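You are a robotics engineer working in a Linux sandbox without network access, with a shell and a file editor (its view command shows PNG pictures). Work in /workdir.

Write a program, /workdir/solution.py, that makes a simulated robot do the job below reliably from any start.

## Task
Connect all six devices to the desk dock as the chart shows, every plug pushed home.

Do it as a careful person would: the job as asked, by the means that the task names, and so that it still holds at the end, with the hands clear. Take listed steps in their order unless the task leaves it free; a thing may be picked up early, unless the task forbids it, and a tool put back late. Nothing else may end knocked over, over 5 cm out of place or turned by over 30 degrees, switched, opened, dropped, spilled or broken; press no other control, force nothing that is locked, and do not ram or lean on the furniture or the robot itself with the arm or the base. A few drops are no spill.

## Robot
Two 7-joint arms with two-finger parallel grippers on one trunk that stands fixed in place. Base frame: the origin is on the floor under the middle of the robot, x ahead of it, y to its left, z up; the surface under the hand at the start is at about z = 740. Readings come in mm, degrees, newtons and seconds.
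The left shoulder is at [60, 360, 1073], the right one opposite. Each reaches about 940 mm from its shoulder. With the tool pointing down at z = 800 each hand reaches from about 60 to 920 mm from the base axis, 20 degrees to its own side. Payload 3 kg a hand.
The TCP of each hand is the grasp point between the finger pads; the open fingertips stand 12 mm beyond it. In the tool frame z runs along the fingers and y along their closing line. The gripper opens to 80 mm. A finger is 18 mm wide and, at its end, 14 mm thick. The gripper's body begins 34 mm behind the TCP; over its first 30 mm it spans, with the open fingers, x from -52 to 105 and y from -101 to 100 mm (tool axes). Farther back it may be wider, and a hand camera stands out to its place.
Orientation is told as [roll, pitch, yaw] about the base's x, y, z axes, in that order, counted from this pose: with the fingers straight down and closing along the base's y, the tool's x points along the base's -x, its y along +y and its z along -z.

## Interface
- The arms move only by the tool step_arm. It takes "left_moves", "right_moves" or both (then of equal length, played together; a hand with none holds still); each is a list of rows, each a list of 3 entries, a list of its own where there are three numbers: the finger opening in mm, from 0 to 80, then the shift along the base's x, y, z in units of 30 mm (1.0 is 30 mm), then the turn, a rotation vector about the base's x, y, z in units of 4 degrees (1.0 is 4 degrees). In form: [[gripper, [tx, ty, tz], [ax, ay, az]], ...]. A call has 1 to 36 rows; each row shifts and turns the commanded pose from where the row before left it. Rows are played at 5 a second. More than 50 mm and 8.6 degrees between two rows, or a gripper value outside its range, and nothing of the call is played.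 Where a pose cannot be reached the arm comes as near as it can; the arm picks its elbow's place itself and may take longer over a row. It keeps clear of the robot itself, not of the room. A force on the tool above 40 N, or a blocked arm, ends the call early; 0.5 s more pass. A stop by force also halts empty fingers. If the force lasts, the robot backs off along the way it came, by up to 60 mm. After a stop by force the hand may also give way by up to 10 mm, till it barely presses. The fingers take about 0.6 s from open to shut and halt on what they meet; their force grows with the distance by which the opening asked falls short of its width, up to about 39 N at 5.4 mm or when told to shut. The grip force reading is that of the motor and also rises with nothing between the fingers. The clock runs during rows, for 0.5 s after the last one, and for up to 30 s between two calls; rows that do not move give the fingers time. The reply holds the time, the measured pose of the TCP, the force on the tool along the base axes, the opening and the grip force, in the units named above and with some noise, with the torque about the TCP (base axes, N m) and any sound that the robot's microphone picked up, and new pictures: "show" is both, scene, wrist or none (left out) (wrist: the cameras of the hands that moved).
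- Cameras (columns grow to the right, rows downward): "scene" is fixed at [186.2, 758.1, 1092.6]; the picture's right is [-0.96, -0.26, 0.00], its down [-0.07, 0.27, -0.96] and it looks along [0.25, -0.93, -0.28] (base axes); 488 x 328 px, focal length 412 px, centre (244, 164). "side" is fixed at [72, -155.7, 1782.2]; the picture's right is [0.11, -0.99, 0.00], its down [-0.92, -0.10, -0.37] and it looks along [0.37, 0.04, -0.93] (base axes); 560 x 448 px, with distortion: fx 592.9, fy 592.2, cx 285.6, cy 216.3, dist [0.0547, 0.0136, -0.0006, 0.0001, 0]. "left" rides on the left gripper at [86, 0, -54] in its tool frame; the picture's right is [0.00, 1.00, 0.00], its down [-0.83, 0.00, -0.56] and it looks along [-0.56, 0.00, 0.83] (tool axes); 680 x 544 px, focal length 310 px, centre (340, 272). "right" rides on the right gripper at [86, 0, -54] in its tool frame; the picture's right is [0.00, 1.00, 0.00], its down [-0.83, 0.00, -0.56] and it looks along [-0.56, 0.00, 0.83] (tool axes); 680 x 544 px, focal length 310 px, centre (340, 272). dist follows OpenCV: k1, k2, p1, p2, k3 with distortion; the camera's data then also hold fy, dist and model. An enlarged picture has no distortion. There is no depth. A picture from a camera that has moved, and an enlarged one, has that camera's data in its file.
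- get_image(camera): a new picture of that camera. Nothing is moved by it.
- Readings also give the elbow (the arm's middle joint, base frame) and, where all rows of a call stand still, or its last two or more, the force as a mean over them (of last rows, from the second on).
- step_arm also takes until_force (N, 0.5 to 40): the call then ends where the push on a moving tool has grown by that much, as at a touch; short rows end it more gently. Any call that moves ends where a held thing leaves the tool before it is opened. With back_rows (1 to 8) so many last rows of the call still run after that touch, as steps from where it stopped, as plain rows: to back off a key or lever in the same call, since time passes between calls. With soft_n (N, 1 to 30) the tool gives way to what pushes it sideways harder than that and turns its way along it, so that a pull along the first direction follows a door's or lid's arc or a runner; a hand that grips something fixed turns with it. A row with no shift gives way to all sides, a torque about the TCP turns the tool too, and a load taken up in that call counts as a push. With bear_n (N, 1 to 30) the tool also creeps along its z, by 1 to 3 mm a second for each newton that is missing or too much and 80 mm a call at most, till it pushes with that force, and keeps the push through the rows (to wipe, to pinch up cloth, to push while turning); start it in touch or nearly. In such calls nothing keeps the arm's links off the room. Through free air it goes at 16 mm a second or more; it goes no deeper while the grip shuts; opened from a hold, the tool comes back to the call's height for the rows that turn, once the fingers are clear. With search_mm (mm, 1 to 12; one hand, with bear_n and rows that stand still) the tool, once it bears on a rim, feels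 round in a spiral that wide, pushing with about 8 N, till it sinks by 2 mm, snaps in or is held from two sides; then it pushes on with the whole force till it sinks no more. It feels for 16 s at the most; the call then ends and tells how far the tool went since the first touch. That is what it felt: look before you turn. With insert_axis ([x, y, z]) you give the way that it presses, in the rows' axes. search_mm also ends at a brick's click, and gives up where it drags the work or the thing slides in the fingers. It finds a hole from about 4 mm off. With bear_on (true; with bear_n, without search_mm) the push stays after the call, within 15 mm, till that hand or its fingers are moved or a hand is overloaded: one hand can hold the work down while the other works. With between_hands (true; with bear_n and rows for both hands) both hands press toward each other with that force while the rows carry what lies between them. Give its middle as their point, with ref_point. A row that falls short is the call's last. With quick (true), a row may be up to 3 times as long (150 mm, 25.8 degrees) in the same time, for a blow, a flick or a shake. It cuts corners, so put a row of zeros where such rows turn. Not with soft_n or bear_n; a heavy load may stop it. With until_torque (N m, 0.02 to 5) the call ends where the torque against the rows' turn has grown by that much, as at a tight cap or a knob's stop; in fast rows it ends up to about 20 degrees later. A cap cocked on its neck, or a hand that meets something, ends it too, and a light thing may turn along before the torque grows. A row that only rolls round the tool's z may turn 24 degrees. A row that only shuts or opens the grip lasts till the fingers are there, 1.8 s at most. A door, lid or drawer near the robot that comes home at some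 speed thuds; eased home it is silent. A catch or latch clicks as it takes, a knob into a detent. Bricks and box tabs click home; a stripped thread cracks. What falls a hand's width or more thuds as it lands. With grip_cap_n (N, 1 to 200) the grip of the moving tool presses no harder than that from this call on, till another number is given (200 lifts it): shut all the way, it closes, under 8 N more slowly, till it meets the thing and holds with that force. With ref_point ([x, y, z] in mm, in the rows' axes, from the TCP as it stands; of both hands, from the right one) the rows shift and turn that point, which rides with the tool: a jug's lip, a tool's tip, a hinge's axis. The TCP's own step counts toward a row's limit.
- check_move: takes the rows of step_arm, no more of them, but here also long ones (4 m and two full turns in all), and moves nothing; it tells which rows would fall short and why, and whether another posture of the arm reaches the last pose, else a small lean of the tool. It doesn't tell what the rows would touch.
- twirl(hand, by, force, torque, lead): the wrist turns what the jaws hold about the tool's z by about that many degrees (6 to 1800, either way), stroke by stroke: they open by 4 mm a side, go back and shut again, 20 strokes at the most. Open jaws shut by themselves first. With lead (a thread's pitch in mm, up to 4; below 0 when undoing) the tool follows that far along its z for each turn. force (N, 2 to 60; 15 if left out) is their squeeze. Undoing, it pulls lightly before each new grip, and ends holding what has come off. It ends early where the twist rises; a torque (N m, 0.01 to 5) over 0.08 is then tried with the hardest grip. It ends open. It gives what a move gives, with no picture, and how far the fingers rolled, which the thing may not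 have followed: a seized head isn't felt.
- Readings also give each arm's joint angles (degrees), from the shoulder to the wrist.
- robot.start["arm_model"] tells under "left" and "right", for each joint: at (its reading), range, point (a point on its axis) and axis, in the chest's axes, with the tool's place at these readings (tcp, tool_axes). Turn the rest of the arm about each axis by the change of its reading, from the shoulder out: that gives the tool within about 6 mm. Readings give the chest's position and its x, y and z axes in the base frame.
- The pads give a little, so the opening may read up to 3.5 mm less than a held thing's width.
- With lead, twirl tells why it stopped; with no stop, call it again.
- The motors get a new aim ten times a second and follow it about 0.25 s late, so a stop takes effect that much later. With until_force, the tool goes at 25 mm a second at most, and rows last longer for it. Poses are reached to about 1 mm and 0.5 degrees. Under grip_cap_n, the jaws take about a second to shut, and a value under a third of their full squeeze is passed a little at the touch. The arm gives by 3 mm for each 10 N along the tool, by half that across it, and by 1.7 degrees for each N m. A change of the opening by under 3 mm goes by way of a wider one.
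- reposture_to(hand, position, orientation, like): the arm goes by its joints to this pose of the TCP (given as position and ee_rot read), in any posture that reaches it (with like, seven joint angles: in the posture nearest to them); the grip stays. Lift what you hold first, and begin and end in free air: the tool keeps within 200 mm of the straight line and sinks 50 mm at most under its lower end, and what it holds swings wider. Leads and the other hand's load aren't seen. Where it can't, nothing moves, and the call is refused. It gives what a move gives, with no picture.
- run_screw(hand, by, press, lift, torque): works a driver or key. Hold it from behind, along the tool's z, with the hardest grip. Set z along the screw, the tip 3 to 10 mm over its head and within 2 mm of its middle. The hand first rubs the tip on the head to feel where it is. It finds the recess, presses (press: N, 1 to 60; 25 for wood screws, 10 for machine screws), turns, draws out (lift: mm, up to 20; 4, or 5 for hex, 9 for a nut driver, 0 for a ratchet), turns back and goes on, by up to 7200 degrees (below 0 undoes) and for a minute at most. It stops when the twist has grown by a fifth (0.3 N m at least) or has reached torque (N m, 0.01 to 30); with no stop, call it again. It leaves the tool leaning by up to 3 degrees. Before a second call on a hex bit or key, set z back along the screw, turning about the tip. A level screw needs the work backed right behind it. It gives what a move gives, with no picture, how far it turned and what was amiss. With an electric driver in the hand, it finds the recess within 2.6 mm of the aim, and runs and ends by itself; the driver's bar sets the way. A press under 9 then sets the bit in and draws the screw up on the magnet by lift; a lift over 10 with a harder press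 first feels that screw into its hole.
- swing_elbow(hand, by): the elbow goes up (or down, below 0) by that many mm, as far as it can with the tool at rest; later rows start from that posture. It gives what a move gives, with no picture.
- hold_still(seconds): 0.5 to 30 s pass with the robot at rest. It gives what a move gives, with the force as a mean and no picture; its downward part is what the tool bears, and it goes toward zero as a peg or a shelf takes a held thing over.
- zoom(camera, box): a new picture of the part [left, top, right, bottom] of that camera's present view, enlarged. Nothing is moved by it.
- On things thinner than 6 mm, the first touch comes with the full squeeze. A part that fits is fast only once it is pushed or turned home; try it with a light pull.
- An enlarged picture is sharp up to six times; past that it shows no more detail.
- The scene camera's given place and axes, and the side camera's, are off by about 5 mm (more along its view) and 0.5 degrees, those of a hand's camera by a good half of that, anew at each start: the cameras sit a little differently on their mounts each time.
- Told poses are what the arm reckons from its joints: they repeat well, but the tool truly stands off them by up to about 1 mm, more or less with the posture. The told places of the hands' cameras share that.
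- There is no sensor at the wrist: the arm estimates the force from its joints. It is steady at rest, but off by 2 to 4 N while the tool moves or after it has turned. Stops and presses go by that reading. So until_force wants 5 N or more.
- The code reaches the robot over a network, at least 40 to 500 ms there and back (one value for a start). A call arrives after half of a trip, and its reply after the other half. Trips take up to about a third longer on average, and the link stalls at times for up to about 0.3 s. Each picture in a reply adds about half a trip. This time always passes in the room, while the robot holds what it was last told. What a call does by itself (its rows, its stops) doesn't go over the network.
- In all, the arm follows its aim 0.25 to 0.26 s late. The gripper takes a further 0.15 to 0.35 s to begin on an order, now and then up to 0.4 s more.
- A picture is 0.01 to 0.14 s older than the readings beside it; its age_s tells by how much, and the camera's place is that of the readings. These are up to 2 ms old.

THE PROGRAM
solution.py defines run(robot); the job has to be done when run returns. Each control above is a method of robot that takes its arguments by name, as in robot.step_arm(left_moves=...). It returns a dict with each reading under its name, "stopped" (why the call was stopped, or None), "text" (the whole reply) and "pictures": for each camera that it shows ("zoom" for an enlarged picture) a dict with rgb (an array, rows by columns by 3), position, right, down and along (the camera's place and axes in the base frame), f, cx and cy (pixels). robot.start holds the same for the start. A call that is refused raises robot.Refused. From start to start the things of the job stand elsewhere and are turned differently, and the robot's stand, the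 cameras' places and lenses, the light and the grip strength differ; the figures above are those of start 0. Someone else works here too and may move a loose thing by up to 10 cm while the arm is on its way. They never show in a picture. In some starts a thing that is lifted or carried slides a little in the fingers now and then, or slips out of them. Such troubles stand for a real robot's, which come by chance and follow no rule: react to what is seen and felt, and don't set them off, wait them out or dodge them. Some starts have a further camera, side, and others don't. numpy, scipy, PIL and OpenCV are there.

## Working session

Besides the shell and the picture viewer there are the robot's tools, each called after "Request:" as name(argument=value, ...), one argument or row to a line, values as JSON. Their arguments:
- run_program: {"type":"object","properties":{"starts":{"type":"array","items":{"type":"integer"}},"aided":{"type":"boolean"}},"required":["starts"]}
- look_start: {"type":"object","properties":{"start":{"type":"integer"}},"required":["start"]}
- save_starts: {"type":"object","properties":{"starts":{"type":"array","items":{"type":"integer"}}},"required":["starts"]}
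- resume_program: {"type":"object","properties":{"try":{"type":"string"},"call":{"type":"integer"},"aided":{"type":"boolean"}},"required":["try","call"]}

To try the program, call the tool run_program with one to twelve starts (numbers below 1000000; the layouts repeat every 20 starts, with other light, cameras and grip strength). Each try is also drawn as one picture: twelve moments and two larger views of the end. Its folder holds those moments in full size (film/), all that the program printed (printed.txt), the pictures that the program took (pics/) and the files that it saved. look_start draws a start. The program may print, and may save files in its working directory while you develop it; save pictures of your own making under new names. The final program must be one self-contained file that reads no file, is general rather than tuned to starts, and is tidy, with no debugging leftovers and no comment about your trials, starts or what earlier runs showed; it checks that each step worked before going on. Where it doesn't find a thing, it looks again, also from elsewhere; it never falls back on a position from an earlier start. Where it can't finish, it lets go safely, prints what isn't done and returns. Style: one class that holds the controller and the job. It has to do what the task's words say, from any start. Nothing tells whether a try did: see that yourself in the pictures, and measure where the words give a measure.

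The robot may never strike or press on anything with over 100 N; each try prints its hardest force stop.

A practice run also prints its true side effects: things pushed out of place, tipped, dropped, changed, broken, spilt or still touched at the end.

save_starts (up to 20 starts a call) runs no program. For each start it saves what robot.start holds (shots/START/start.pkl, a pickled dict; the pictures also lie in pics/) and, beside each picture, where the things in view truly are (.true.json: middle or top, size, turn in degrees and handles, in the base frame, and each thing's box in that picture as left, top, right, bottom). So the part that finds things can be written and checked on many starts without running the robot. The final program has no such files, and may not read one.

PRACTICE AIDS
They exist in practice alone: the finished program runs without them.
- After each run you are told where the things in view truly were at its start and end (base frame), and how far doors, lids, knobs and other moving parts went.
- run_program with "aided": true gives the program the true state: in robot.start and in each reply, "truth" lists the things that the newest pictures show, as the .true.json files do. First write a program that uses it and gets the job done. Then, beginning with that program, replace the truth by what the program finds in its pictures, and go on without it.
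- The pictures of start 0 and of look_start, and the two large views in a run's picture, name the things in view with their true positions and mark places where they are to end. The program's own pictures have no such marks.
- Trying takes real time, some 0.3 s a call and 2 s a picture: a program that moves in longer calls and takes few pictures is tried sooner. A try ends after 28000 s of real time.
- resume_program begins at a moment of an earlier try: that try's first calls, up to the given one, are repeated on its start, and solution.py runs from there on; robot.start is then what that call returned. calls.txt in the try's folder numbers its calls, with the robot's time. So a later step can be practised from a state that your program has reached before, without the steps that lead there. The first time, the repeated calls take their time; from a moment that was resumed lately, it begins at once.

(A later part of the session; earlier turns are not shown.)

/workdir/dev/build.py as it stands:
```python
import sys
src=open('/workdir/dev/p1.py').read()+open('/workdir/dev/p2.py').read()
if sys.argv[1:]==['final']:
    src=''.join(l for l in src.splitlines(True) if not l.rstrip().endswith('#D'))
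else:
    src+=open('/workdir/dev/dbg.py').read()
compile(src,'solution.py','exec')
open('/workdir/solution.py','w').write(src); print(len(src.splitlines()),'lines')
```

Request:
run_program(
  starts=[265,285,276,296,275,271,291,260,267,269,272,273],
)

```text
start 265: the program ran to its end; ended at 645 s after 382 calls; force stops 4, the hardest at 40 N; side effects: none; picture: runs/041_start265/film.png
truly, at the start (base frame, mm): yellow lead middle [410.0, 133.0, 743.0]; yellow plug middle [527.0, -58.0, 747.0], turned -93.0 degrees; yellow plug middle [543.0, 313.0, 747.0], turned -93.0 degrees; blue lead middle [333.0, 75.0, 742.0]; blue plug middle [397.0, -60.0, 745.0], turned -104.0 degrees; blue plug middle [452.0, 164.0, 745.0], turned -104.0 degrees; black lead middle [503.0, 96.0, 744.0]; black plug middle [538.0, 35.0, 745.0], turned -90.0 degrees; green lead middle [431.0, -208.0, 746.0]; green plug middle [502.0, -169.0, 746.0], turned -96.0 degrees; green plug middle [491.0, -264.0, 746.0], turned -99.0 degrees; red lead middle [388.0, -233.0, 743.0]; red plug middle [468.0, -109.0, 745.0], turned -83.0 degrees; red plug middle [493.0, -334.0, 746.0], turned -82.0 degrees; white lead middle [467.0, -318.0, 742.0]; white plug middle [551.0, -110.0, 745.0], turned -81.0 degrees
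truly, at the end (base frame, mm): yellow lead middle [477.0, 152.0, 749.0]; yellow plug middle [595.0, -41.0, 768.0], turned -90.0 degrees; yellow plug middle [595.0, 310.0, 768.0], turned -90.0 degrees; blue lead middle [490.0, 106.0, 753.0]; blue plug middle [593.0, -3.0, 768.0], turned -90.0 degrees; blue plug middle [578.0, 218.0, 768.0], turned -90.0 degrees; black lead middle [524.0, 86.0, 751.0]; black plug middle [593.0, 35.0, 768.0], turned -90.0 degrees; green lead middle [531.0, -197.0, 763.0]; green plug middle [596.0, -155.0, 768.0], turned -90.0 degrees; green plug middle [600.0, -240.0, 768.0], turned -90.0 degrees; red lead middle [505.0, -232.0, 753.0]; red plug middle [592.0, -117.0, 768.0], turned -90.0 degrees; red plug middle [602.0, -348.0, 768.0], turned -90.0 degrees; white lead middle [477.0, -288.0, 750.0]; white plug middle [593.0, -79.0, 768.0], turned -90.0 degrees
t 645.2 views 79 calls 382

start 285: the program ran to its end; ended at 607 s after 371 calls; force stops 1, the hardest at 40 N; side effects: none; picture: runs/041_start285/film.png
truly, at the start (base frame, mm): yellow lead middle [410.0, 133.0, 743.0]; yellow plug middle [527.0, -58.0, 747.0], turned -93.0 degrees; yellow plug middle [544.0, 313.0, 747.0], turned -93.0 degrees; blue lead middle [333.0, 75.0, 742.0]; blue plug middle [397.0, -60.0, 745.0], turned -104.0 degrees; blue plug middle [452.0, 164.0, 745.0], turned -104.0 degrees; black lead middle [503.0, 96.0, 744.0]; black plug middle [538.0, 35.0, 745.0], turned -90.0 degrees; green lead middle [431.0, -208.0, 746.0]; green plug middle [502.0, -169.0, 746.0], turned -96.0 degrees; green plug middle [491.0, -264.0, 746.0], turned -99.0 degrees; red lead middle [388.0, -234.0, 743.0]; red plug middle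 [468.0, -109.0, 745.0], turned -83.0 degrees; red plug middle [493.0, -334.0, 746.0], turned -82.0 degrees; white lead middle [467.0, -318.0, 742.0]; white plug middle [551.0, -111.0, 745.0], turned -81.0 degrees
truly, at the end (base frame, mm): yellow lead middle [477.0, 153.0, 749.0]; yellow plug middle [595.0, -41.0, 768.0], turned -90.0 degrees; yellow plug middle [595.0, 310.0, 768.0], turned -90.0 degrees; blue lead middle [490.0, 106.0, 752.0]; blue plug middle [593.0, -3.0, 768.0], turned -90.0 degrees; blue plug middle [578.0, 219.0, 767.0], turned -90.0 degrees; black lead middle [524.0, 85.0, 752.0]; black plug middle [593.0, 35.0, 768.0], turned -90.0 degrees; green lead middle [531.0, -197.0, 763.0]; green plug middle [595.0, -155.0, 768.0], turned -90.0 degrees; green plug middle [600.0, -240.0, 768.0], turned -90.0 degrees; red lead middle [505.0, -232.0, 753.0]; red plug middle [592.0, -117.0, 768.0], turned -90.0 degrees; red plug middle [602.0, -348.0, 768.0], turned -90.0 degrees; white lead middle [478.0, -286.0, 750.0]; white plug middle [593.0, -79.0, 768.0], turned -90.0 degrees
t 607.2 views 78 calls 371

start 276: the program ran to its end; ended at 592 s after 366 calls; force stops 0; side effects: none; picture: runs/041_start276/film.png
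truly, at the start (base frame, mm): yellow lead middle [370.0, 75.0, 736.0]; yellow plug middle [499.0, -108.0, 747.0], turned -89.0 degrees; yellow plug middle [492.0, 263.0, 747.0], turned -89.0 degrees; blue lead middle [516.0, 110.0, 742.0]; blue plug middle [614.0, -2.0, 745.0], turned -87.0 degrees; blue plug middle [606.0, 229.0, 745.0], turned -88.0 degrees; black lead middle [523.0, 82.0, 746.0]; black plug middle [546.0, 13.0, 746.0], turned -102.0 degrees; green lead middle [520.0, -276.0, 743.0]; green plug middle [588.0, -233.0, 745.0], turned -92.0 degrees; green plug middle [584.0, -325.0, 745.0], turned -92.0 degrees; red lead middle [453.0, -277.0, 742.0]; red plug middle [546.0, -162.0, 745.0], turned -90.0 degrees; red plug middle [545.0, -393.0, 745.0], turned -90.0 degrees; white lead middle [456.0, -317.0, 742.0]; white plug middle [576.0, -128.0, 745.0], turned -89.0 degrees
truly, at the end (base frame, mm): yellow lead middle [519.0, 94.0, 749.0]; yellow plug middle [645.0, -91.0, 768.0], turned -90.0 degrees; yellow plug middle [645.0, 284.0, 768.0], turned -90.0 degrees; blue lead middle [541.0, 56.0, 753.0]; blue plug middle [643.0, -53.0, 768.0], turned -90.0 degrees; blue plug middle [628.0, 170.0, 768.0], turned -90.0 degrees; black lead middle [571.0, 41.0, 751.0]; black plug middle [643.0, -15.0, 768.0], turned -90.0 degrees; green lead middle [583.0, -256.0, 764.0]; green plug middle [646.0, -205.0, 768.0], turned -90.0 degrees; green plug middle [650.0, -305.0, 768.0], turned -90.0 degrees; red lead middle [556.0, -284.0, 752.0]; red plug middle [642.0, -167.0, 768.0], turned -90.0 degrees; red plug middle [652.0, -398.0, 768.0], turned -90.0 degrees; white lead middle [511.0, -310.0, 749.0]; white plug middle [643.0, -129.0, 768.0],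 turned -90.0 degrees
t 592.2 views 82 calls 366

start 296: the program ran to its end; ended at 663 s after 368 calls; force stops 0; side effects: none; picture: runs/041_start296/film.png
truly, at the start (base frame, mm): yellow lead middle [370.0, 75.0, 736.0]; yellow plug middle [499.0, -108.0, 747.0], turned -89.0 degrees; yellow plug middle [492.0, 263.0, 747.0], turned -89.0 degrees; blue lead middle [516.0, 110.0, 742.0]; blue plug middle [614.0, -2.0, 745.0], turned -87.0 degrees; blue plug middle [606.0, 229.0, 745.0], turned -88.0 degrees; black lead middle [523.0, 82.0, 746.0]; black plug middle [546.0, 13.0, 746.0], turned -102.0 degrees; green lead middle [520.0, -276.0, 743.0]; green plug middle [588.0, -233.0, 745.0], turned -92.0 degrees; green plug middle [584.0, -325.0, 745.0], turned -92.0 degrees; red lead middle [453.0, -277.0, 742.0]; red plug middle [546.0, -162.0, 745.0], turned -90.0 degrees; red plug middle [545.0, -393.0, 745.0], turned -90.0 degrees; white lead middle [456.0, -317.0, 742.0]; white plug middle [576.0, -128.0, 745.0], turned -89.0 degrees
truly, at the end (base frame, mm): yellow lead middle [517.0, 89.0, 748.0]; yellow plug middle [645.0, -91.0, 768.0], turned -90.0 degrees; yellow plug middle [645.0, 275.0, 768.0], turned -90.0 degrees; blue lead middle [541.0, 56.0, 753.0]; blue plug middle [643.0, -53.0, 768.0], turned -90.0 degrees; blue plug middle [628.0, 169.0, 768.0], turned -90.0 degrees; black lead middle [572.0, 40.0, 752.0]; black plug middle [643.0, -15.0, 768.0], turned -90.0 degrees; green lead middle [583.0, -255.0, 763.0]; green plug middle [646.0, -205.0, 768.0], turned -90.0 degrees; green plug middle [650.0, -304.0, 768.0], turned -90.0 degrees; red lead middle [555.0, -283.0, 752.0]; red plug middle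 [642.0, -167.0, 768.0], turned -90.0 degrees; red plug middle [652.0, -397.0, 768.0], turned -90.0 degrees; white lead middle [511.0, -310.0, 749.0]; white plug middle [643.0, -129.0, 768.0], turned -90.0 degrees
t 663.1 views 82 calls 368

start 275: the program ran to its end; ended at 574 s after 337 calls; force stops 0; side effects: none; picture: runs/041_start275/film.png
truly, at the start (base frame, mm): yellow lead middle [465.0, 45.0, 742.0]; yellow plug middle [590.0, -141.0, 747.0], turned -90.0 degrees; yellow plug middle [590.0, 230.0, 747.0], turned -90.0 degrees; blue lead middle [494.0, 13.0, 742.0]; blue plug middle [588.0, -103.0, 745.0], turned -90.0 degrees; blue plug middle [588.0, 128.0, 745.0], turned -90.0 degrees; black lead middle [523.0, -9.0, 744.0]; black plug middle [563.0, -68.0, 745.0], turned -86.0 degrees; green lead middle [506.0, -334.0, 743.0]; green plug middle [579.0, -301.0, 745.0], turned -100.0 degrees; green plug middle [563.0, -391.0, 745.0], turned -100.0 degrees; red lead middle [482.0, -332.0, 742.0]; red plug middle [570.0, -213.0, 745.0], turned -88.0 degrees; red plug middle [579.0, -444.0, 745.0], turned -88.0 degrees; white lead middle [451.0, -359.0, 742.0]; white plug middle [579.0, -175.0, 745.0], turned -91.0 degrees
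truly, at the end (base frame, mm): yellow lead middle [520.0, 54.0, 749.0]; yellow plug middle [645.0, -134.0, 768.0], turned -90.0 degrees; yellow plug middle [645.0, 247.0, 768.0], turned -90.0 degrees; blue lead middle [543.0, 21.0, 752.0]; blue plug middle [643.0, -96.0, 768.0], turned -90.0 degrees; blue plug middle [628.0, 143.0, 768.0], turned -90.0 degrees; black lead middle [567.0, -12.0, 753.0]; black plug middle [643.0, -58.0, 768.0], turned -90.0 degrees; green lead middle [582.0, -292.0, 763.0]; green plug middle [646.0, -248.0, 768.0], turned -90.0 degrees; green plug middle [651.0, -338.0, 768.0], turned -90.0 degrees; red lead middle [554.0, -322.0, 752.0]; red plug middle [642.0, -209.0, 768.0], turned -90.0 degrees; red plug middle [652.0, -433.0, 768.0], turned -90.0 degrees; white lead middle [510.0, -351.0, 749.0]; white plug middle [643.0, -171.0, 768.0], turned -90.0 degrees
t 573.4 views 76 calls 337

start 271: the program ran to its end; ended at 581 s after 349 calls; force stops 0; side effects: none; picture: runs/041_start271/film.png
truly, at the start (base frame, mm): yellow lead middle [351.0, 149.0, 742.0]; yellow plug middle [480.0, -35.0, 747.0], turned -89.0 degrees; yellow plug middle [474.0, 336.0, 747.0], turned -89.0 degrees; blue lead middle [380.0, 112.0, 742.0]; blue plug middle [476.0, -3.0, 745.0], turned -91.0 degrees; blue plug middle [475.0, 228.0, 745.0], turned -89.0 degrees; black lead middle [405.0, 113.0, 744.0]; black plug middle [431.0, 46.0, 745.0], turned -99.0 degrees; green lead middle [421.0, -199.0, 743.0]; green plug middle [490.0, -157.0, 745.0], turned -94.0 degrees; green plug middle [484.0, -249.0, 745.0], turned -94.0 degrees; red lead middle [350.0, -238.0, 742.0]; red plug middle [413.0, -103.0, 745.0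], turned -76.0 degrees; red plug middle [467.0, -328.0, 745.0], turned -76.0 degrees; white lead middle [339.0, -292.0, 743.0]; white plug middle [496.0, -115.0, 745.0], turned -98.0 degrees
truly, at the end (base frame, mm): yellow lead middle [418.0, 135.0, 748.0]; yellow plug middle [545.0, -50.0, 768.0], turned -90.0 degrees; yellow plug middle [545.0, 322.0, 768.0], turned -90.0 degrees; blue lead middle [440.0, 95.0, 751.0]; blue plug middle [543.0, -12.0, 767.0], turned -90.0 degrees; blue plug middle [528.0, 206.0, 768.0], turned -90.0 degrees; black lead middle [467.0, 74.0, 751.0]; black plug middle [543.0, 26.0, 768.0], turned -90.0 degrees; green lead middle [482.0, -214.0, 764.0]; green plug middle [545.0, -164.0, 768.0], turned -90.0 degrees; green plug middle [550.0, -263.0, 768.0], turned -90.0 degrees; red lead middle [455.0, -243.0, 752.0]; red plug middle [542.0, -126.0, 768.0], turned -90.0 degrees; red plug middle [552.0, -358.0, 768.0], turned -90.0 degrees; white lead middle [403.0, -272.0, 749.0]; white plug middle [543.0, -88.0, 768.0], turned -90.0 degrees
t 581.4 views 75 calls 349

start 291: the program ran to its end; ended at 640 s after 395 calls; force stops 1, the hardest at 40 N; side effects: none; picture: runs/041_start291/film.png
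truly, at the start (base frame, mm): yellow lead middle [351.0, 149.0, 742.0]; yellow plug middle [480.0, -35.0, 747.0], turned -89.0 degrees; yellow plug middle [474.0, 336.0, 747.0], turned -89.0 degrees; blue lead middle [380.0, 112.0, 742.0]; blue plug middle [476.0, -3.0, 745.0], turned -91.0 degrees; blue plug middle [475.0, 228.0, 745.0], turned -89.0 degrees; black lead middle [405.0, 113.0, 744.0]; black plug middle [431.0, 46.0, 745.0], turned -99.0 degrees; green lead middle [421.0, -199.0, 743.0]; green plug middle [490.0, -157.0, 745.0], turned -94.0 degrees; green plug middle [484.0, -249.0, 745.0], turned -94.0 degrees; red lead middle [350.0, -238.0, 742.0]; red plug middle [413.0, -103.0, 745.0], turned -76.0 degrees; red plug middle [467.0, -328.0, 745.0], turned -76.0 degrees; white lead middle [339.0, -292.0, 743.0]; white plug middle [496.0, -115.0, 745.0], turned -98.0 degrees
truly, at the end (base frame, mm): yellow lead middle [418.0, 135.0, 749.0]; yellow plug middle [545.0, -50.0, 768.0], turned -90.0 degrees; yellow plug middle [545.0, 322.0, 768.0], turned -90.0 degrees; blue lead middle [441.0, 94.0, 752.0]; blue plug middle [543.0, -12.0, 767.0], turned -90.0 degrees; blue plug middle [528.0, 206.0, 768.0], turned -90.0 degrees; black lead middle [466.0, 73.0, 752.0]; black plug middle [543.0, 26.0, 768.0], turned -90.0 degrees; green lead middle [482.0, -214.0, 764.0]; green plug middle [545.0, -164.0, 768.0], turned -90.0 degrees; green plug middle [550.0, -263.0, 768.0], turned -90.0 degrees; red lead middle [455.0, -243.0, 752.0]; red plug middle [542.0, -126.0, 768.0], turned -90.0 degrees; red plug middle [552.0, -358.0, 768.0], turned -90.0 degrees; white lead middle [402.0, -272.0, 749.0]; white plug middle [543.0, -88.0, 768.0],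 turned -90.0 degrees
t 639.9 views 88 calls 395

start 260: the program ran to its end; ended at 603 s after 340 calls; force stops 3, the hardest at 40 N; side effects: none; picture: runs/041_start260/film.png
truly, at the start (base frame, mm): yellow lead middle [311.0, 77.0, 742.0]; yellow plug middle [458.0, -92.0, 747.0], turned -83.0 degrees; yellow plug middle [413.0, 276.0, 747.0], turned -83.0 degrees; blue lead middle [376.0, 76.0, 743.0]; blue plug middle [461.0, -43.0, 745.0], turned -93.0 degrees; blue plug middle [480.0, 187.0, 745.0], turned -92.0 degrees; black lead middle [393.0, 82.0, 745.0]; black plug middle [422.0, 22.0, 745.0], turned -96.0 degrees; green lead middle [381.0, -279.0, 745.0]; green plug middle [421.0, -212.0, 746.0], turned -68.0 degrees; green plug middle [461.0, -286.0, 745.0], turned -61.0 degrees; red lead middle [394.0, -285.0, 742.0]; red plug middle [496.0, -178.0, 745.0], turned -93.0 degrees; red plug middle [478.0, -408.0, 745.0], turned -95.0 degrees; white lead middle [331.0, -312.0, 742.0]; white plug middle [459.0, -129.0, 745.0], turned -91.0 degrees
truly, at the end (base frame, mm): yellow lead middle [421.0, 98.0, 749.0]; yellow plug middle [545.0, -91.0, 768.0], turned -90.0 degrees; yellow plug middle [545.0, 293.0, 768.0], turned -90.0 degrees; blue lead middle [444.0, 53.0, 754.0]; blue plug middle [543.0, -53.0, 768.0], turned -90.0 degrees; blue plug middle [528.0, 181.0, 768.0], turned -90.0 degrees; black lead middle [462.0, 39.0, 751.0]; black plug middle [543.0, -15.0, 768.0], turned -90.0 degrees; green lead middle [482.0, -252.0, 763.0]; green plug middle [545.0, -205.0, 768.0], turned -90.0 degrees; green plug middle [550.0, -297.0, 768.0], turned -90.0 degrees; red lead middle [457.0, -286.0, 752.0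]; red plug middle [542.0, -167.0, 768.0], turned -90.0 degrees; red plug middle [552.0, -403.0, 768.0], turned -90.0 degrees; white lead middle [413.0, -311.0, 749.0]; white plug middle [543.0, -129.0, 768.0], turned -90.0 degrees
t 602.7 views 76 calls 340

start 267: the program ran to its end; ended at 613 s after 362 calls; force stops 1, the hardest at 40 N; side effects: none; picture: runs/041_start267/film.png
truly, at the start (base frame, mm): yellow lead middle [274.0, 212.0, 740.0]; yellow plug middle [341.0, -2.0, 747.0], turned -106.0 degrees; yellow plug middle [446.0, 354.0, 747.0], turned -106.0 degrees; blue lead middle [394.0, 163.0, 742.0]; blue plug middle [488.0, 47.0, 745.0], turned -90.0 degrees; blue plug middle [488.0, 278.0, 745.0], turned -90.0 degrees; black lead middle [450.0, 138.0, 744.0]; black plug middle [488.0, 79.0, 745.0], turned -87.0 degrees; green lead middle [376.0, -174.0, 743.0]; green plug middle [438.0, -122.0, 745.0], turned -85.0 degrees; green plug middle [446.0, -214.0, 745.0], turned -85.0 degrees; red lead middle [374.0, -182.0, 742.0]; red plug middle [480.0, -79.0, 745.0], turned -97.0 degrees; red plug middle [452.0, -309.0, 745.0], turned -97.0 degrees; white lead middle [318.0, -233.0, 742.0]; white plug middle [425.0, -37.0, 745.0], turned -85.0 degrees
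truly, at the end (base frame, mm): yellow lead middle [416.0, 186.0, 749.0]; yellow plug middle [545.0, 5.0, 768.0], turned -90.0 degrees; yellow plug middle [545.0, 370.0, 768.0], turned -90.0 degrees; blue lead middle [441.0, 153.0, 753.0]; blue plug middle [543.0, 43.0, 768.0], turned -90.0 degrees; blue plug middle [528.0, 266.0, 768.0], turned -90.0 degrees; black lead middle [471.0, 130.0, 751.0]; black plug middle [543.0, 82.0, 768.0], turned -90.0 degrees; green lead middle [482.0, -152.0, 761.0]; green plug middle [545.0, -108.0, 768.0], turned -90.0 degrees; green plug middle [550.0, -197.0, 768.0], turned -90.0 degrees; red lead middle [456.0, -188.0, 752.0]; red plug middle [542.0, -70.0, 768.0], turned -90.0 degrees; red plug middle [552.0, -304.0, 768.0], turned -90.0 degrees; white lead middle [411.0, -214.0, 749.0]; white plug middle [543.0, -32.0, 768.0], turned -90.0 degrees
t 612.9 views 78 calls 362

start 269: the program ran to its end; ended at 720 s after 365 calls; force stops 2, the hardest at 40 N; side effects: none; picture: runs/041_start269/film.png
truly, at the start (base frame, mm): yellow lead middle [296.0, 126.0, 742.0]; yellow plug middle [422.0, -60.0, 747.0], turned -90.0 degrees; yellow plug middle [422.0, 311.0, 747.0], turned -90.0 degrees; blue lead middle [346.0, 124.0, 742.0]; blue plug middle [408.0, -12.0, 745.0], turned -105.0 degrees; blue plug middle [467.0, 212.0, 745.0], turned -105.0 degrees; black lead middle [393.0, 98.0, 744.0]; black plug middle [426.0, 35.0, 745.0], turned -92.0 degrees; green lead middle [388.0, -189.0, 743.0]; green plug middle [458.0, -149.0, 745.0], turned -95.0 degrees; green plug middle [450.0, -240.0, 745.0], turned -95.0 degrees; red lead middle [347.0, -236.0, 742.0]; red plug middle [419.0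, -107.0, 745.0], turned -80.0 degrees; red plug middle [458.0, -334.0, 745.0], turned -80.0 degrees; white lead middle [317.0, -237.0, 742.0]; white plug middle [489.0, -80.0, 745.0], turned -103.0 degrees
truly, at the end (base frame, mm): yellow lead middle [417.0, 143.0, 749.0]; yellow plug middle [545.0, -37.0, 768.0], turned -90.0 degrees; yellow plug middle [545.0, 328.0, 768.0], turned -90.0 degrees; blue lead middle [439.0, 106.0, 752.0]; blue plug middle [543.0, 1.0, 767.0], turned -90.0 degrees; blue plug middle [528.0, 216.0, 768.0], turned -90.0 degrees; black lead middle [460.0, 90.0, 753.0]; black plug middle [543.0, 39.0, 768.0], turned -90.0 degrees; green lead middle [482.0, -198.0, 764.0]; green plug middle [545.0, -151.0, 768.0], turned -90.0 degrees; green plug middle [550.0, -244.0, 768.0], turned -90.0 degrees; red lead middle [456.0, -231.0, 752.0]; red plug middle [542.0, -113.0, 768.0], turned -90.0 degrees; red plug middle [552.0, -347.0, 768.0], turned -90.0 degrees; white lead middle [408.0, -264.0, 749.0]; white plug middle [543.0, -75.0, 768.0], turned -90.0 degrees
t 720.1 views 79 calls 365

start 272: the program ran to its end; ended at 589 s after 354 calls; force stops 0; side effects: none; picture: runs/041_start272/film.png
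truly, at the start (base frame, mm): yellow lead middle [295.0, 174.0, 742.0]; yellow plug middle [381.0, -33.0, 747.0], turned -101.0 degrees; yellow plug middle [455.0, 331.0, 747.0], turned -102.0 degrees; blue lead middle [393.0, 113.0, 742.0]; blue plug middle [488.0, -3.0, 745.0], turned -90.0 degrees; blue plug middle [488.0, 228.0, 745.0], turned -90.0 degrees; black lead middle [424.0, 100.0, 744.0]; black plug middle [458.0, 38.0, 745.0], turned -92.0 degrees; green lead middle [399.0, -225.0, 745.0]; green plug middle [471.0, -192.0, 745.0], turned -99.0 degrees; green plug middle [460.0, -273.0, 745.0], turned -93.0 degrees; red lead middle [406.0, -246.0, 744.0]; red plug middle [487.0, -132.0, 745.0], turned -93.0 degrees; red plug middle [509.0, -360.0, 745.0], turned -90.0 degrees; white lead middle [308.0, -290.0, 742.0]; white plug middle [414.0, -93.0, 745.0], turned -85.0 degrees
truly, at the end (base frame, mm): yellow lead middle [418.0, 149.0, 749.0]; yellow plug middle [545.0, -36.0, 768.0], turned -90.0 degrees; yellow plug middle [545.0, 337.0, 768.0], turned -90.0 degrees; blue lead middle [441.0, 113.0, 752.0]; blue plug middle [543.0, 2.0, 768.0], turned -90.0 degrees; blue plug middle [528.0, 228.0, 768.0], turned -90.0 degrees; black lead middle [471.0, 87.0, 751.0]; black plug middle [543.0, 40.0, 768.0], turned -90.0 degrees; green lead middle [481.0, -193.0, 762.0]; green plug middle [546.0, -150.0, 768.0], turned -90.0 degrees; green plug middle [550.0, -233.0, 768.0], turned -90.0 degrees; red lead middle [467.0, -231.0, 760.0]; red plug middle [542.0, -111.0, 768.0], turned -90.0 degrees; red plug middle [552.0, -353.0, 768.0], turned -90.0 degrees; white lead middle [414.0, -260.0, 749.0]; white plug middle [543.0, -73.0, 768.0],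 turned -90.0 degrees
t 589.3 views 77 calls 354

start 273: the program ran to its end; ended at 540 s after 340 calls; force stops 1, the hardest at 40 N; side effects: none; picture: runs/041_start273/film.png
truly, at the start (base frame, mm): yellow lead middle [413.0, 77.0, 742.0]; yellow plug middle [557.0, -95.0, 747.0], turned -84.0 degrees; yellow plug middle [519.0, 274.0, 747.0], turned -84.0 degrees; blue lead middle [461.0, 71.0, 742.0]; blue plug middle [551.0, -48.0, 745.0], turned -92.0 degrees; blue plug middle [560.0, 182.0, 745.0], turned -92.0 degrees; black lead middle [538.0, 57.0, 744.0]; black plug middle [571.0, -6.0, 745.0], turned -92.0 degrees; green lead middle [489.0, -241.0, 743.0]; green plug middle [569.0, -234.0, 745.0], turned -120.0 degrees; green plug middle [524.0, -314.0, 745.0], turned -120.0 degrees; red lead middle [435.0, -306.0, 743.0]; red plug middle [485.0, -167.0, 746.0], turned -71.0 degrees; red plug middle [562.0, -384.0, 745.0], turned -71.0 degrees; white lead middle [462.0, -321.0, 743.0]; white plug middle [579.0, -132.0, 745.0], turned -90.0 degrees
truly, at the end (base frame, mm): yellow lead middle [519.0, 103.0, 749.0]; yellow plug middle [645.0, -82.0, 768.0], turned -90.0 degrees; yellow plug middle [645.0, 295.0, 768.0], turned -90.0 degrees; blue lead middle [538.0, 56.0, 753.0]; blue plug middle [643.0, -44.0, 768.0], turned -90.0 degrees; blue plug middle [628.0, 161.0, 768.0], turned -90.0 degrees; black lead middle [566.0, 40.0, 751.0]; black plug middle [643.0, -6.0, 768.0], turned -90.0 degrees; green lead middle [581.0, -237.0, 763.0]; green plug middle [646.0, -196.0, 768.0], turned -90.0 degrees; green plug middle [651.0, -280.0, 768.0], turned -90.0 degrees; red lead middle [551.0, -267.0, 752.0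]; red plug middle [641.0, -158.0, 767.0], turned -90.0 degrees; red plug middle [652.0, -374.0, 768.0], turned -90.0 degrees; white lead middle [528.0, -297.0, 749.0]; white plug middle [643.0, -120.0, 768.0], turned -90.0 degrees
t 539.5 views 75 calls 340
```

```bash
cd /workdir; for d in runs/041_start*; do echo "$d: $(cat $d/printed.txt | tr '\n' '|')"; done; cd dev; bash lg.sh 041 | head -120
```

```text
runs/041_start260: t 602.7 views 76 calls 340|
runs/041_start265: t 645.2 views 79 calls 382|
runs/041_start267: t 612.9 views 78 calls 362|
runs/041_start269: t 720.1 views 79 calls 365|
runs/041_start271: t 581.4 views 75 calls 349|
runs/041_start272: t 589.3 views 77 calls 354|
runs/041_start273: t 539.5 views 75 calls 340|
runs/041_start275: t 573.4 views 76 calls 337|
runs/041_start276: t 592.2 views 82 calls 366|
runs/041_start285: t 607.2 views 78 calls 371|
runs/041_start291: t 639.9 views 88 calls 395|
runs/041_start296: t 663.1 views 82 calls 368|
== 041_start260 t 602.7 views 76 calls 340
  CARRY [STOP#64] [STOP#65] [STOP#66] gre/doc gre/spe red/doc red/mic whi/doc whi/pro bla/doc blu/doc blu/dri yel/doc yel/rou
== 041_start265 t 645.2 views 79 calls 382
  CARRY LAY [STOP#69] [STOP#70] [STOP#71] [STOP#72] gre/doc gre/spe LAY bla/doc blu/doc dr44 blu/dri yel/doc yel/rou red/doc WAY(whi 17) LAY red/mic whi/doc whi/pro
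== 041_start267 t 612.9 views 78 calls 362
  [STOP#17] gre/doc gre/spe WAY(red 1) LAY LAY red/doc red/mic whi/doc whi/pro bla/doc blu/doc blu/dri yel/doc yel/rou dr14
== 041_start269 t 720.1 views 79 calls 365
  [STOP#15] CARRY CARRY [STOP#82] gre/doc gre/spe red/doc red/mic whi/doc whi/pro bla/doc blu/doc blu/dri yel/doc yel/rou
== 041_start271 t 581.4 views 75 calls 349
  gre/doc gre/spe bla/doc blu/doc blu/dri yel/doc yel/rou red/doc WAY(whi 10) LAY red/mic whi/doc whi/pro
== 041_start272 t 589.3 views 77 calls 354
  CARRY bla/doc blu/doc blu/dri yel/doc yel/rou gre/doc WAY(red 3) LAY gre/spe red/doc red/mic whi/doc whi/pro
== 041_start273 t 539.5 views 75 calls 340
  [STOP#43] gre/doc gre/spe LAY red/doc red/mic whi/doc whi/pro bla/doc blu/doc blu/dri yel/doc yel/rou
== 041_start275 t 573.4 views 76 calls 337
  gre/doc gre/spe LAY red/doc red/mic whi/doc whi/pro bla/doc blu/doc blu/dri yel/doc yel/rou
== 041_start276 t 592.2 views 82 calls 366
  CARRY LAY CARRY gre/doc gre/spe red/doc red/mic whi/doc whi/pro bla/doc WAY(blu 32) LAY blu/doc blu/dri yel/doc yel/rou
== 041_start285 t 607.2 views 78 calls 371
  CARRY LAY [STOP#69] gre/doc gre/spe LAY bla/doc blu/doc dr45 blu/dri yel/doc yel/rou red/doc WAY(whi 17) LAY red/mic whi/doc whi/pro
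== 041_start291 t 639.9 views 88 calls 395
  [STOP#55] gre/doc gre/spe bla/doc blu/doc blu/dri yel/doc yel/rou red/doc WAY(whi 10) LAY red/mic whi/doc whi/pro sh(v66 gre spe 3.8 -2.2 moved -0.8) insp(v67 gre False True -0.7 -0.0 0 0.77) REPRESS
== 041_start296 t 663.1 views 82 calls 368
  CARRY LAY CARRY gre/doc gre/spe red/doc red/mic whi/doc whi/pro bla/doc WAY(blu 33) LAY blu/doc blu/dri yel/doc yel/rou
```

```bash
cd /workdir; cp dev/p1.py dev/p1_041.py; cp dev/p2.py dev/p2_041.py; python dev/build.py final; cp solution.py dev/final_041.py; awk 'length>120' solution.py; grep -n "note(\|#D\|open(\|pickle\|truth" solution.py; python -m pyflakes solution.py 2>&1 | head; sed -n 300,412p solution.py
```

```text
1453 lines
python3.13: No module named pyflakes
        return np.vstack(clouds + [np.zeros((0, 3))])

    def clearance(self, poses, opening, cloud, load=None):
        """For each pose, how far the hand and what it holds stay from the cloud, 30 mm at most."""
        rooms = []
        for position, axes in poses:
            near = (cloud[np.abs(cloud - position - 30 * UP).max(1) < 220] - position) @ axes
            folded = np.c_[near[:, 0], np.abs(near[:, 1]) - opening / 2, near[:, 2]]
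            parts = [(folded, p) for p in self.finger_planes] + [(near, p) for p in self.palm_planes]
            rooms.append(min((planes[:, :3] @ points.T + planes[:, 3:]).max(0).min(initial=30.)
                             for points, planes in parts + ([(near, load.planes)] if load else [])))
        return np.array(rooms)

    @staticmethod
    def as_load(thing, pose):
        """A thing's hull in the frame of a hand at that pose."""
        points = (placed([corners(box) for box in thing.boxes], thing.pose)[0] - pose[0]) @ pose[1]
        return Thing(thing=thing, corners=points, planes=np.unique(ConvexHull(points).equations.round(4), axis=0))

    # ------------------------------------------------------------------ pictures

    def look(self, hand, target=None, zoom=1):
        """A picture from the hand's camera, enlarged about target if asked, with its place put right."""
        if zoom == 1:
            picture = self.call('get_image', camera=hand)['pictures'][hand]
        else:
            position, axes = self.pose(hand)
            x, y, z = (target - position) @ axes - CAMERA
            middle = np.array([340, 272]) + 310 * np.array([y, -.827 * x - .563 * z]) / (.827 * z - .563 * x)
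            size = np.array([5, 4]) * round(136 / zoom)
            corner = np.clip(middle - size / 2, 0, [680, 544] - size).astype(int)
            box = [*corner.tolist(), *(corner + size).tolist()]
            picture = self.call('zoom', camera=hand, box=box)['pictures']['zoom']
        u, _, v = np.linalg.svd(np.array([picture[k] for k in ('right', 'down', 'along')], float))
        view = Thing(hand=hand, rgb=picture['rgb'], eye=picture['position'] + self.height_error[hand] * UP, axes=u @ v,
                     f=picture['f'], centre=np.array([picture['cx'], picture['cy']]), pose=self.pose(hand),
                     opening=self.state[hand + '_gripper_width'], load=self.load[hand])
        return self.develop(view)

    def develop(self, view):
        """Corrects a picture's place and colours by the fingers in it, and masks the hand and what it holds."""
        hand, (tcp, axes) = view.hand, view.pose
        tones = np.log(cv2.GaussianBlur(view.rgb.astype(np.float32), (0, 0), .6) + 4) @ TONE.T
        if hand not in self.mount:
            self.mount[hand] = self.mount_error(view, tones[..., 0])
        sight = (tcp - view.eye) / np.linalg.norm(tcp - view.eye)
        view.eye = view.eye + axes @ self.mount[hand][:3]
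        view.axes = view.axes @ Rotation.from_rotvec(sight * self.mount[hand][3], degrees=True).as_matrix().T
        if hand not in self.grey:
            spots = np.array([on_finger(FINGER_GREY, side, view.opening) for side in (-1, 1)])
            self.grey[hand] = np.median(sample(tones, project(view, tcp + spots @ axes.T)), (0, 1))
        view.tones = tones - self.grey[hand]
        view.clear, view.shares = np.ones(tones.shape[:2], np.float32), None
        parts = [on_finger(part, side, view.opening) for part in FINGER for side in (-1, 1)]
        for part in parts + [np.maximum(PALM[0], [-99, -999, -60])] + ([view.load.corners] if view.load else []):
            hull = cv2.convexHull(project(view, tcp + part @ axes.T).round().astype(np.int32))
            cv2.fillConvexPoly(view.clear, hull, 0)
        view.clear = cv2.erode(view.clear, np.ones((7, 7), np.uint8))
        return view

    @staticmethod
    def mount_error(view, brightness):
        """How the camera sits off its told place (shift, roll), from the edges of the finger pads."""
        tcp, axes = view.pose
        points, inward = [], []
        for side, (a, b) in itertools.product((-1, 1), PAD_EDGES):
            line = tcp + on_finger(np.vstack([np.linspace(a, b, 10)[1:-1], PAD_MIDDLE]), side, view.opening) @ axes.T
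            pixels = project(view, line)
            normal = (pixels[-2] - pixels[0])[::-1] * [1, -1]
            points.append(line[:-1])
            inward += [normal * np.sign(normal @ (pixels[-1] - pixels[0])) / np.linalg.norm(normal)] * 8
        points, inward = np.vstack(points), np.array(inward)
        swing = np.radians(np.cross((tcp - view.eye) / np.linalg.norm(tcp - view.eye), points - tcp))
        weights, error = np.tile(np.repeat([1, 1, .5, .5], 8), 2), np.zeros(4)
        for gap, steps, reach, rounds in ((3., (1.5, 1.5, 1.5, 0), 7, 1), (1., (.4, .4, .4, .2), 2, 4)):
            soft = cv2.GaussianBlur(brightness, (0, 0), gap * .6)

            def score(errors):
                pixels = project(view, points - errors[:, None, :3] @ axes.T - errors[:, None, 3:] * swing)
                return (sample(soft, pixels - gap * inward) - sample(soft, pixels + gap * inward)) @ weights
            error, _ = climb(score, error, steps, reach, rounds)
        return error

    @staticmethod
    def share(view, colour):
        """For each pixel, how surely it shows that lead, or the desk, rather than something else."""
        if view.shares is None:
            kinds = {**LEADS, 'wood': WOOD}
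            odds = {name: likeness(view.tones, kind.tone, kind.spread) ** .5 for name, kind in kinds.items()}
            total = sum(odds.values()) + .03
            view.shares = {name: odd / total for name, odd in odds.items()}
        return view.shares[colour]

    # ------------------------------------------------------------------ finding devices

    def fit_device(self, views, device, pose, gaps):
        """Moves the device's outline onto the edges in the pictures; gives its pose and the contrast."""
        others, quality = self.standing(device) + self.plugged(), 0.
        if self.rail is not None:
            others.append(Thing(pose=(self.rail, self.middle, 0), boxes=[block(4, 9, -449, 449, 0, 50, 0)]))
        boxes = [box for box in device.boxes if box.half.min() > 10]
        for gap in gaps:
            seen = []
            for view in views:
                soft = softened(view, view.tones, gap, spot(pose, 0, 0, device.height / 2)) * np.float32([1, 2, 2])
                for box in boxes:
                    points, normals = outline(box, local(view.eye, pose), 10)
                    own = Thing(pose=pose, boxes=[other for other in boxes if other is not box])
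                    use = visible(view, placed(points, pose), others + [own])[0]
                    if use.sum() >= 5:
                        seen.append((view, soft, (points - gap * normals)[use], (points + gap * normals)[use]))
            if not seen:
                return pose, 0.
```

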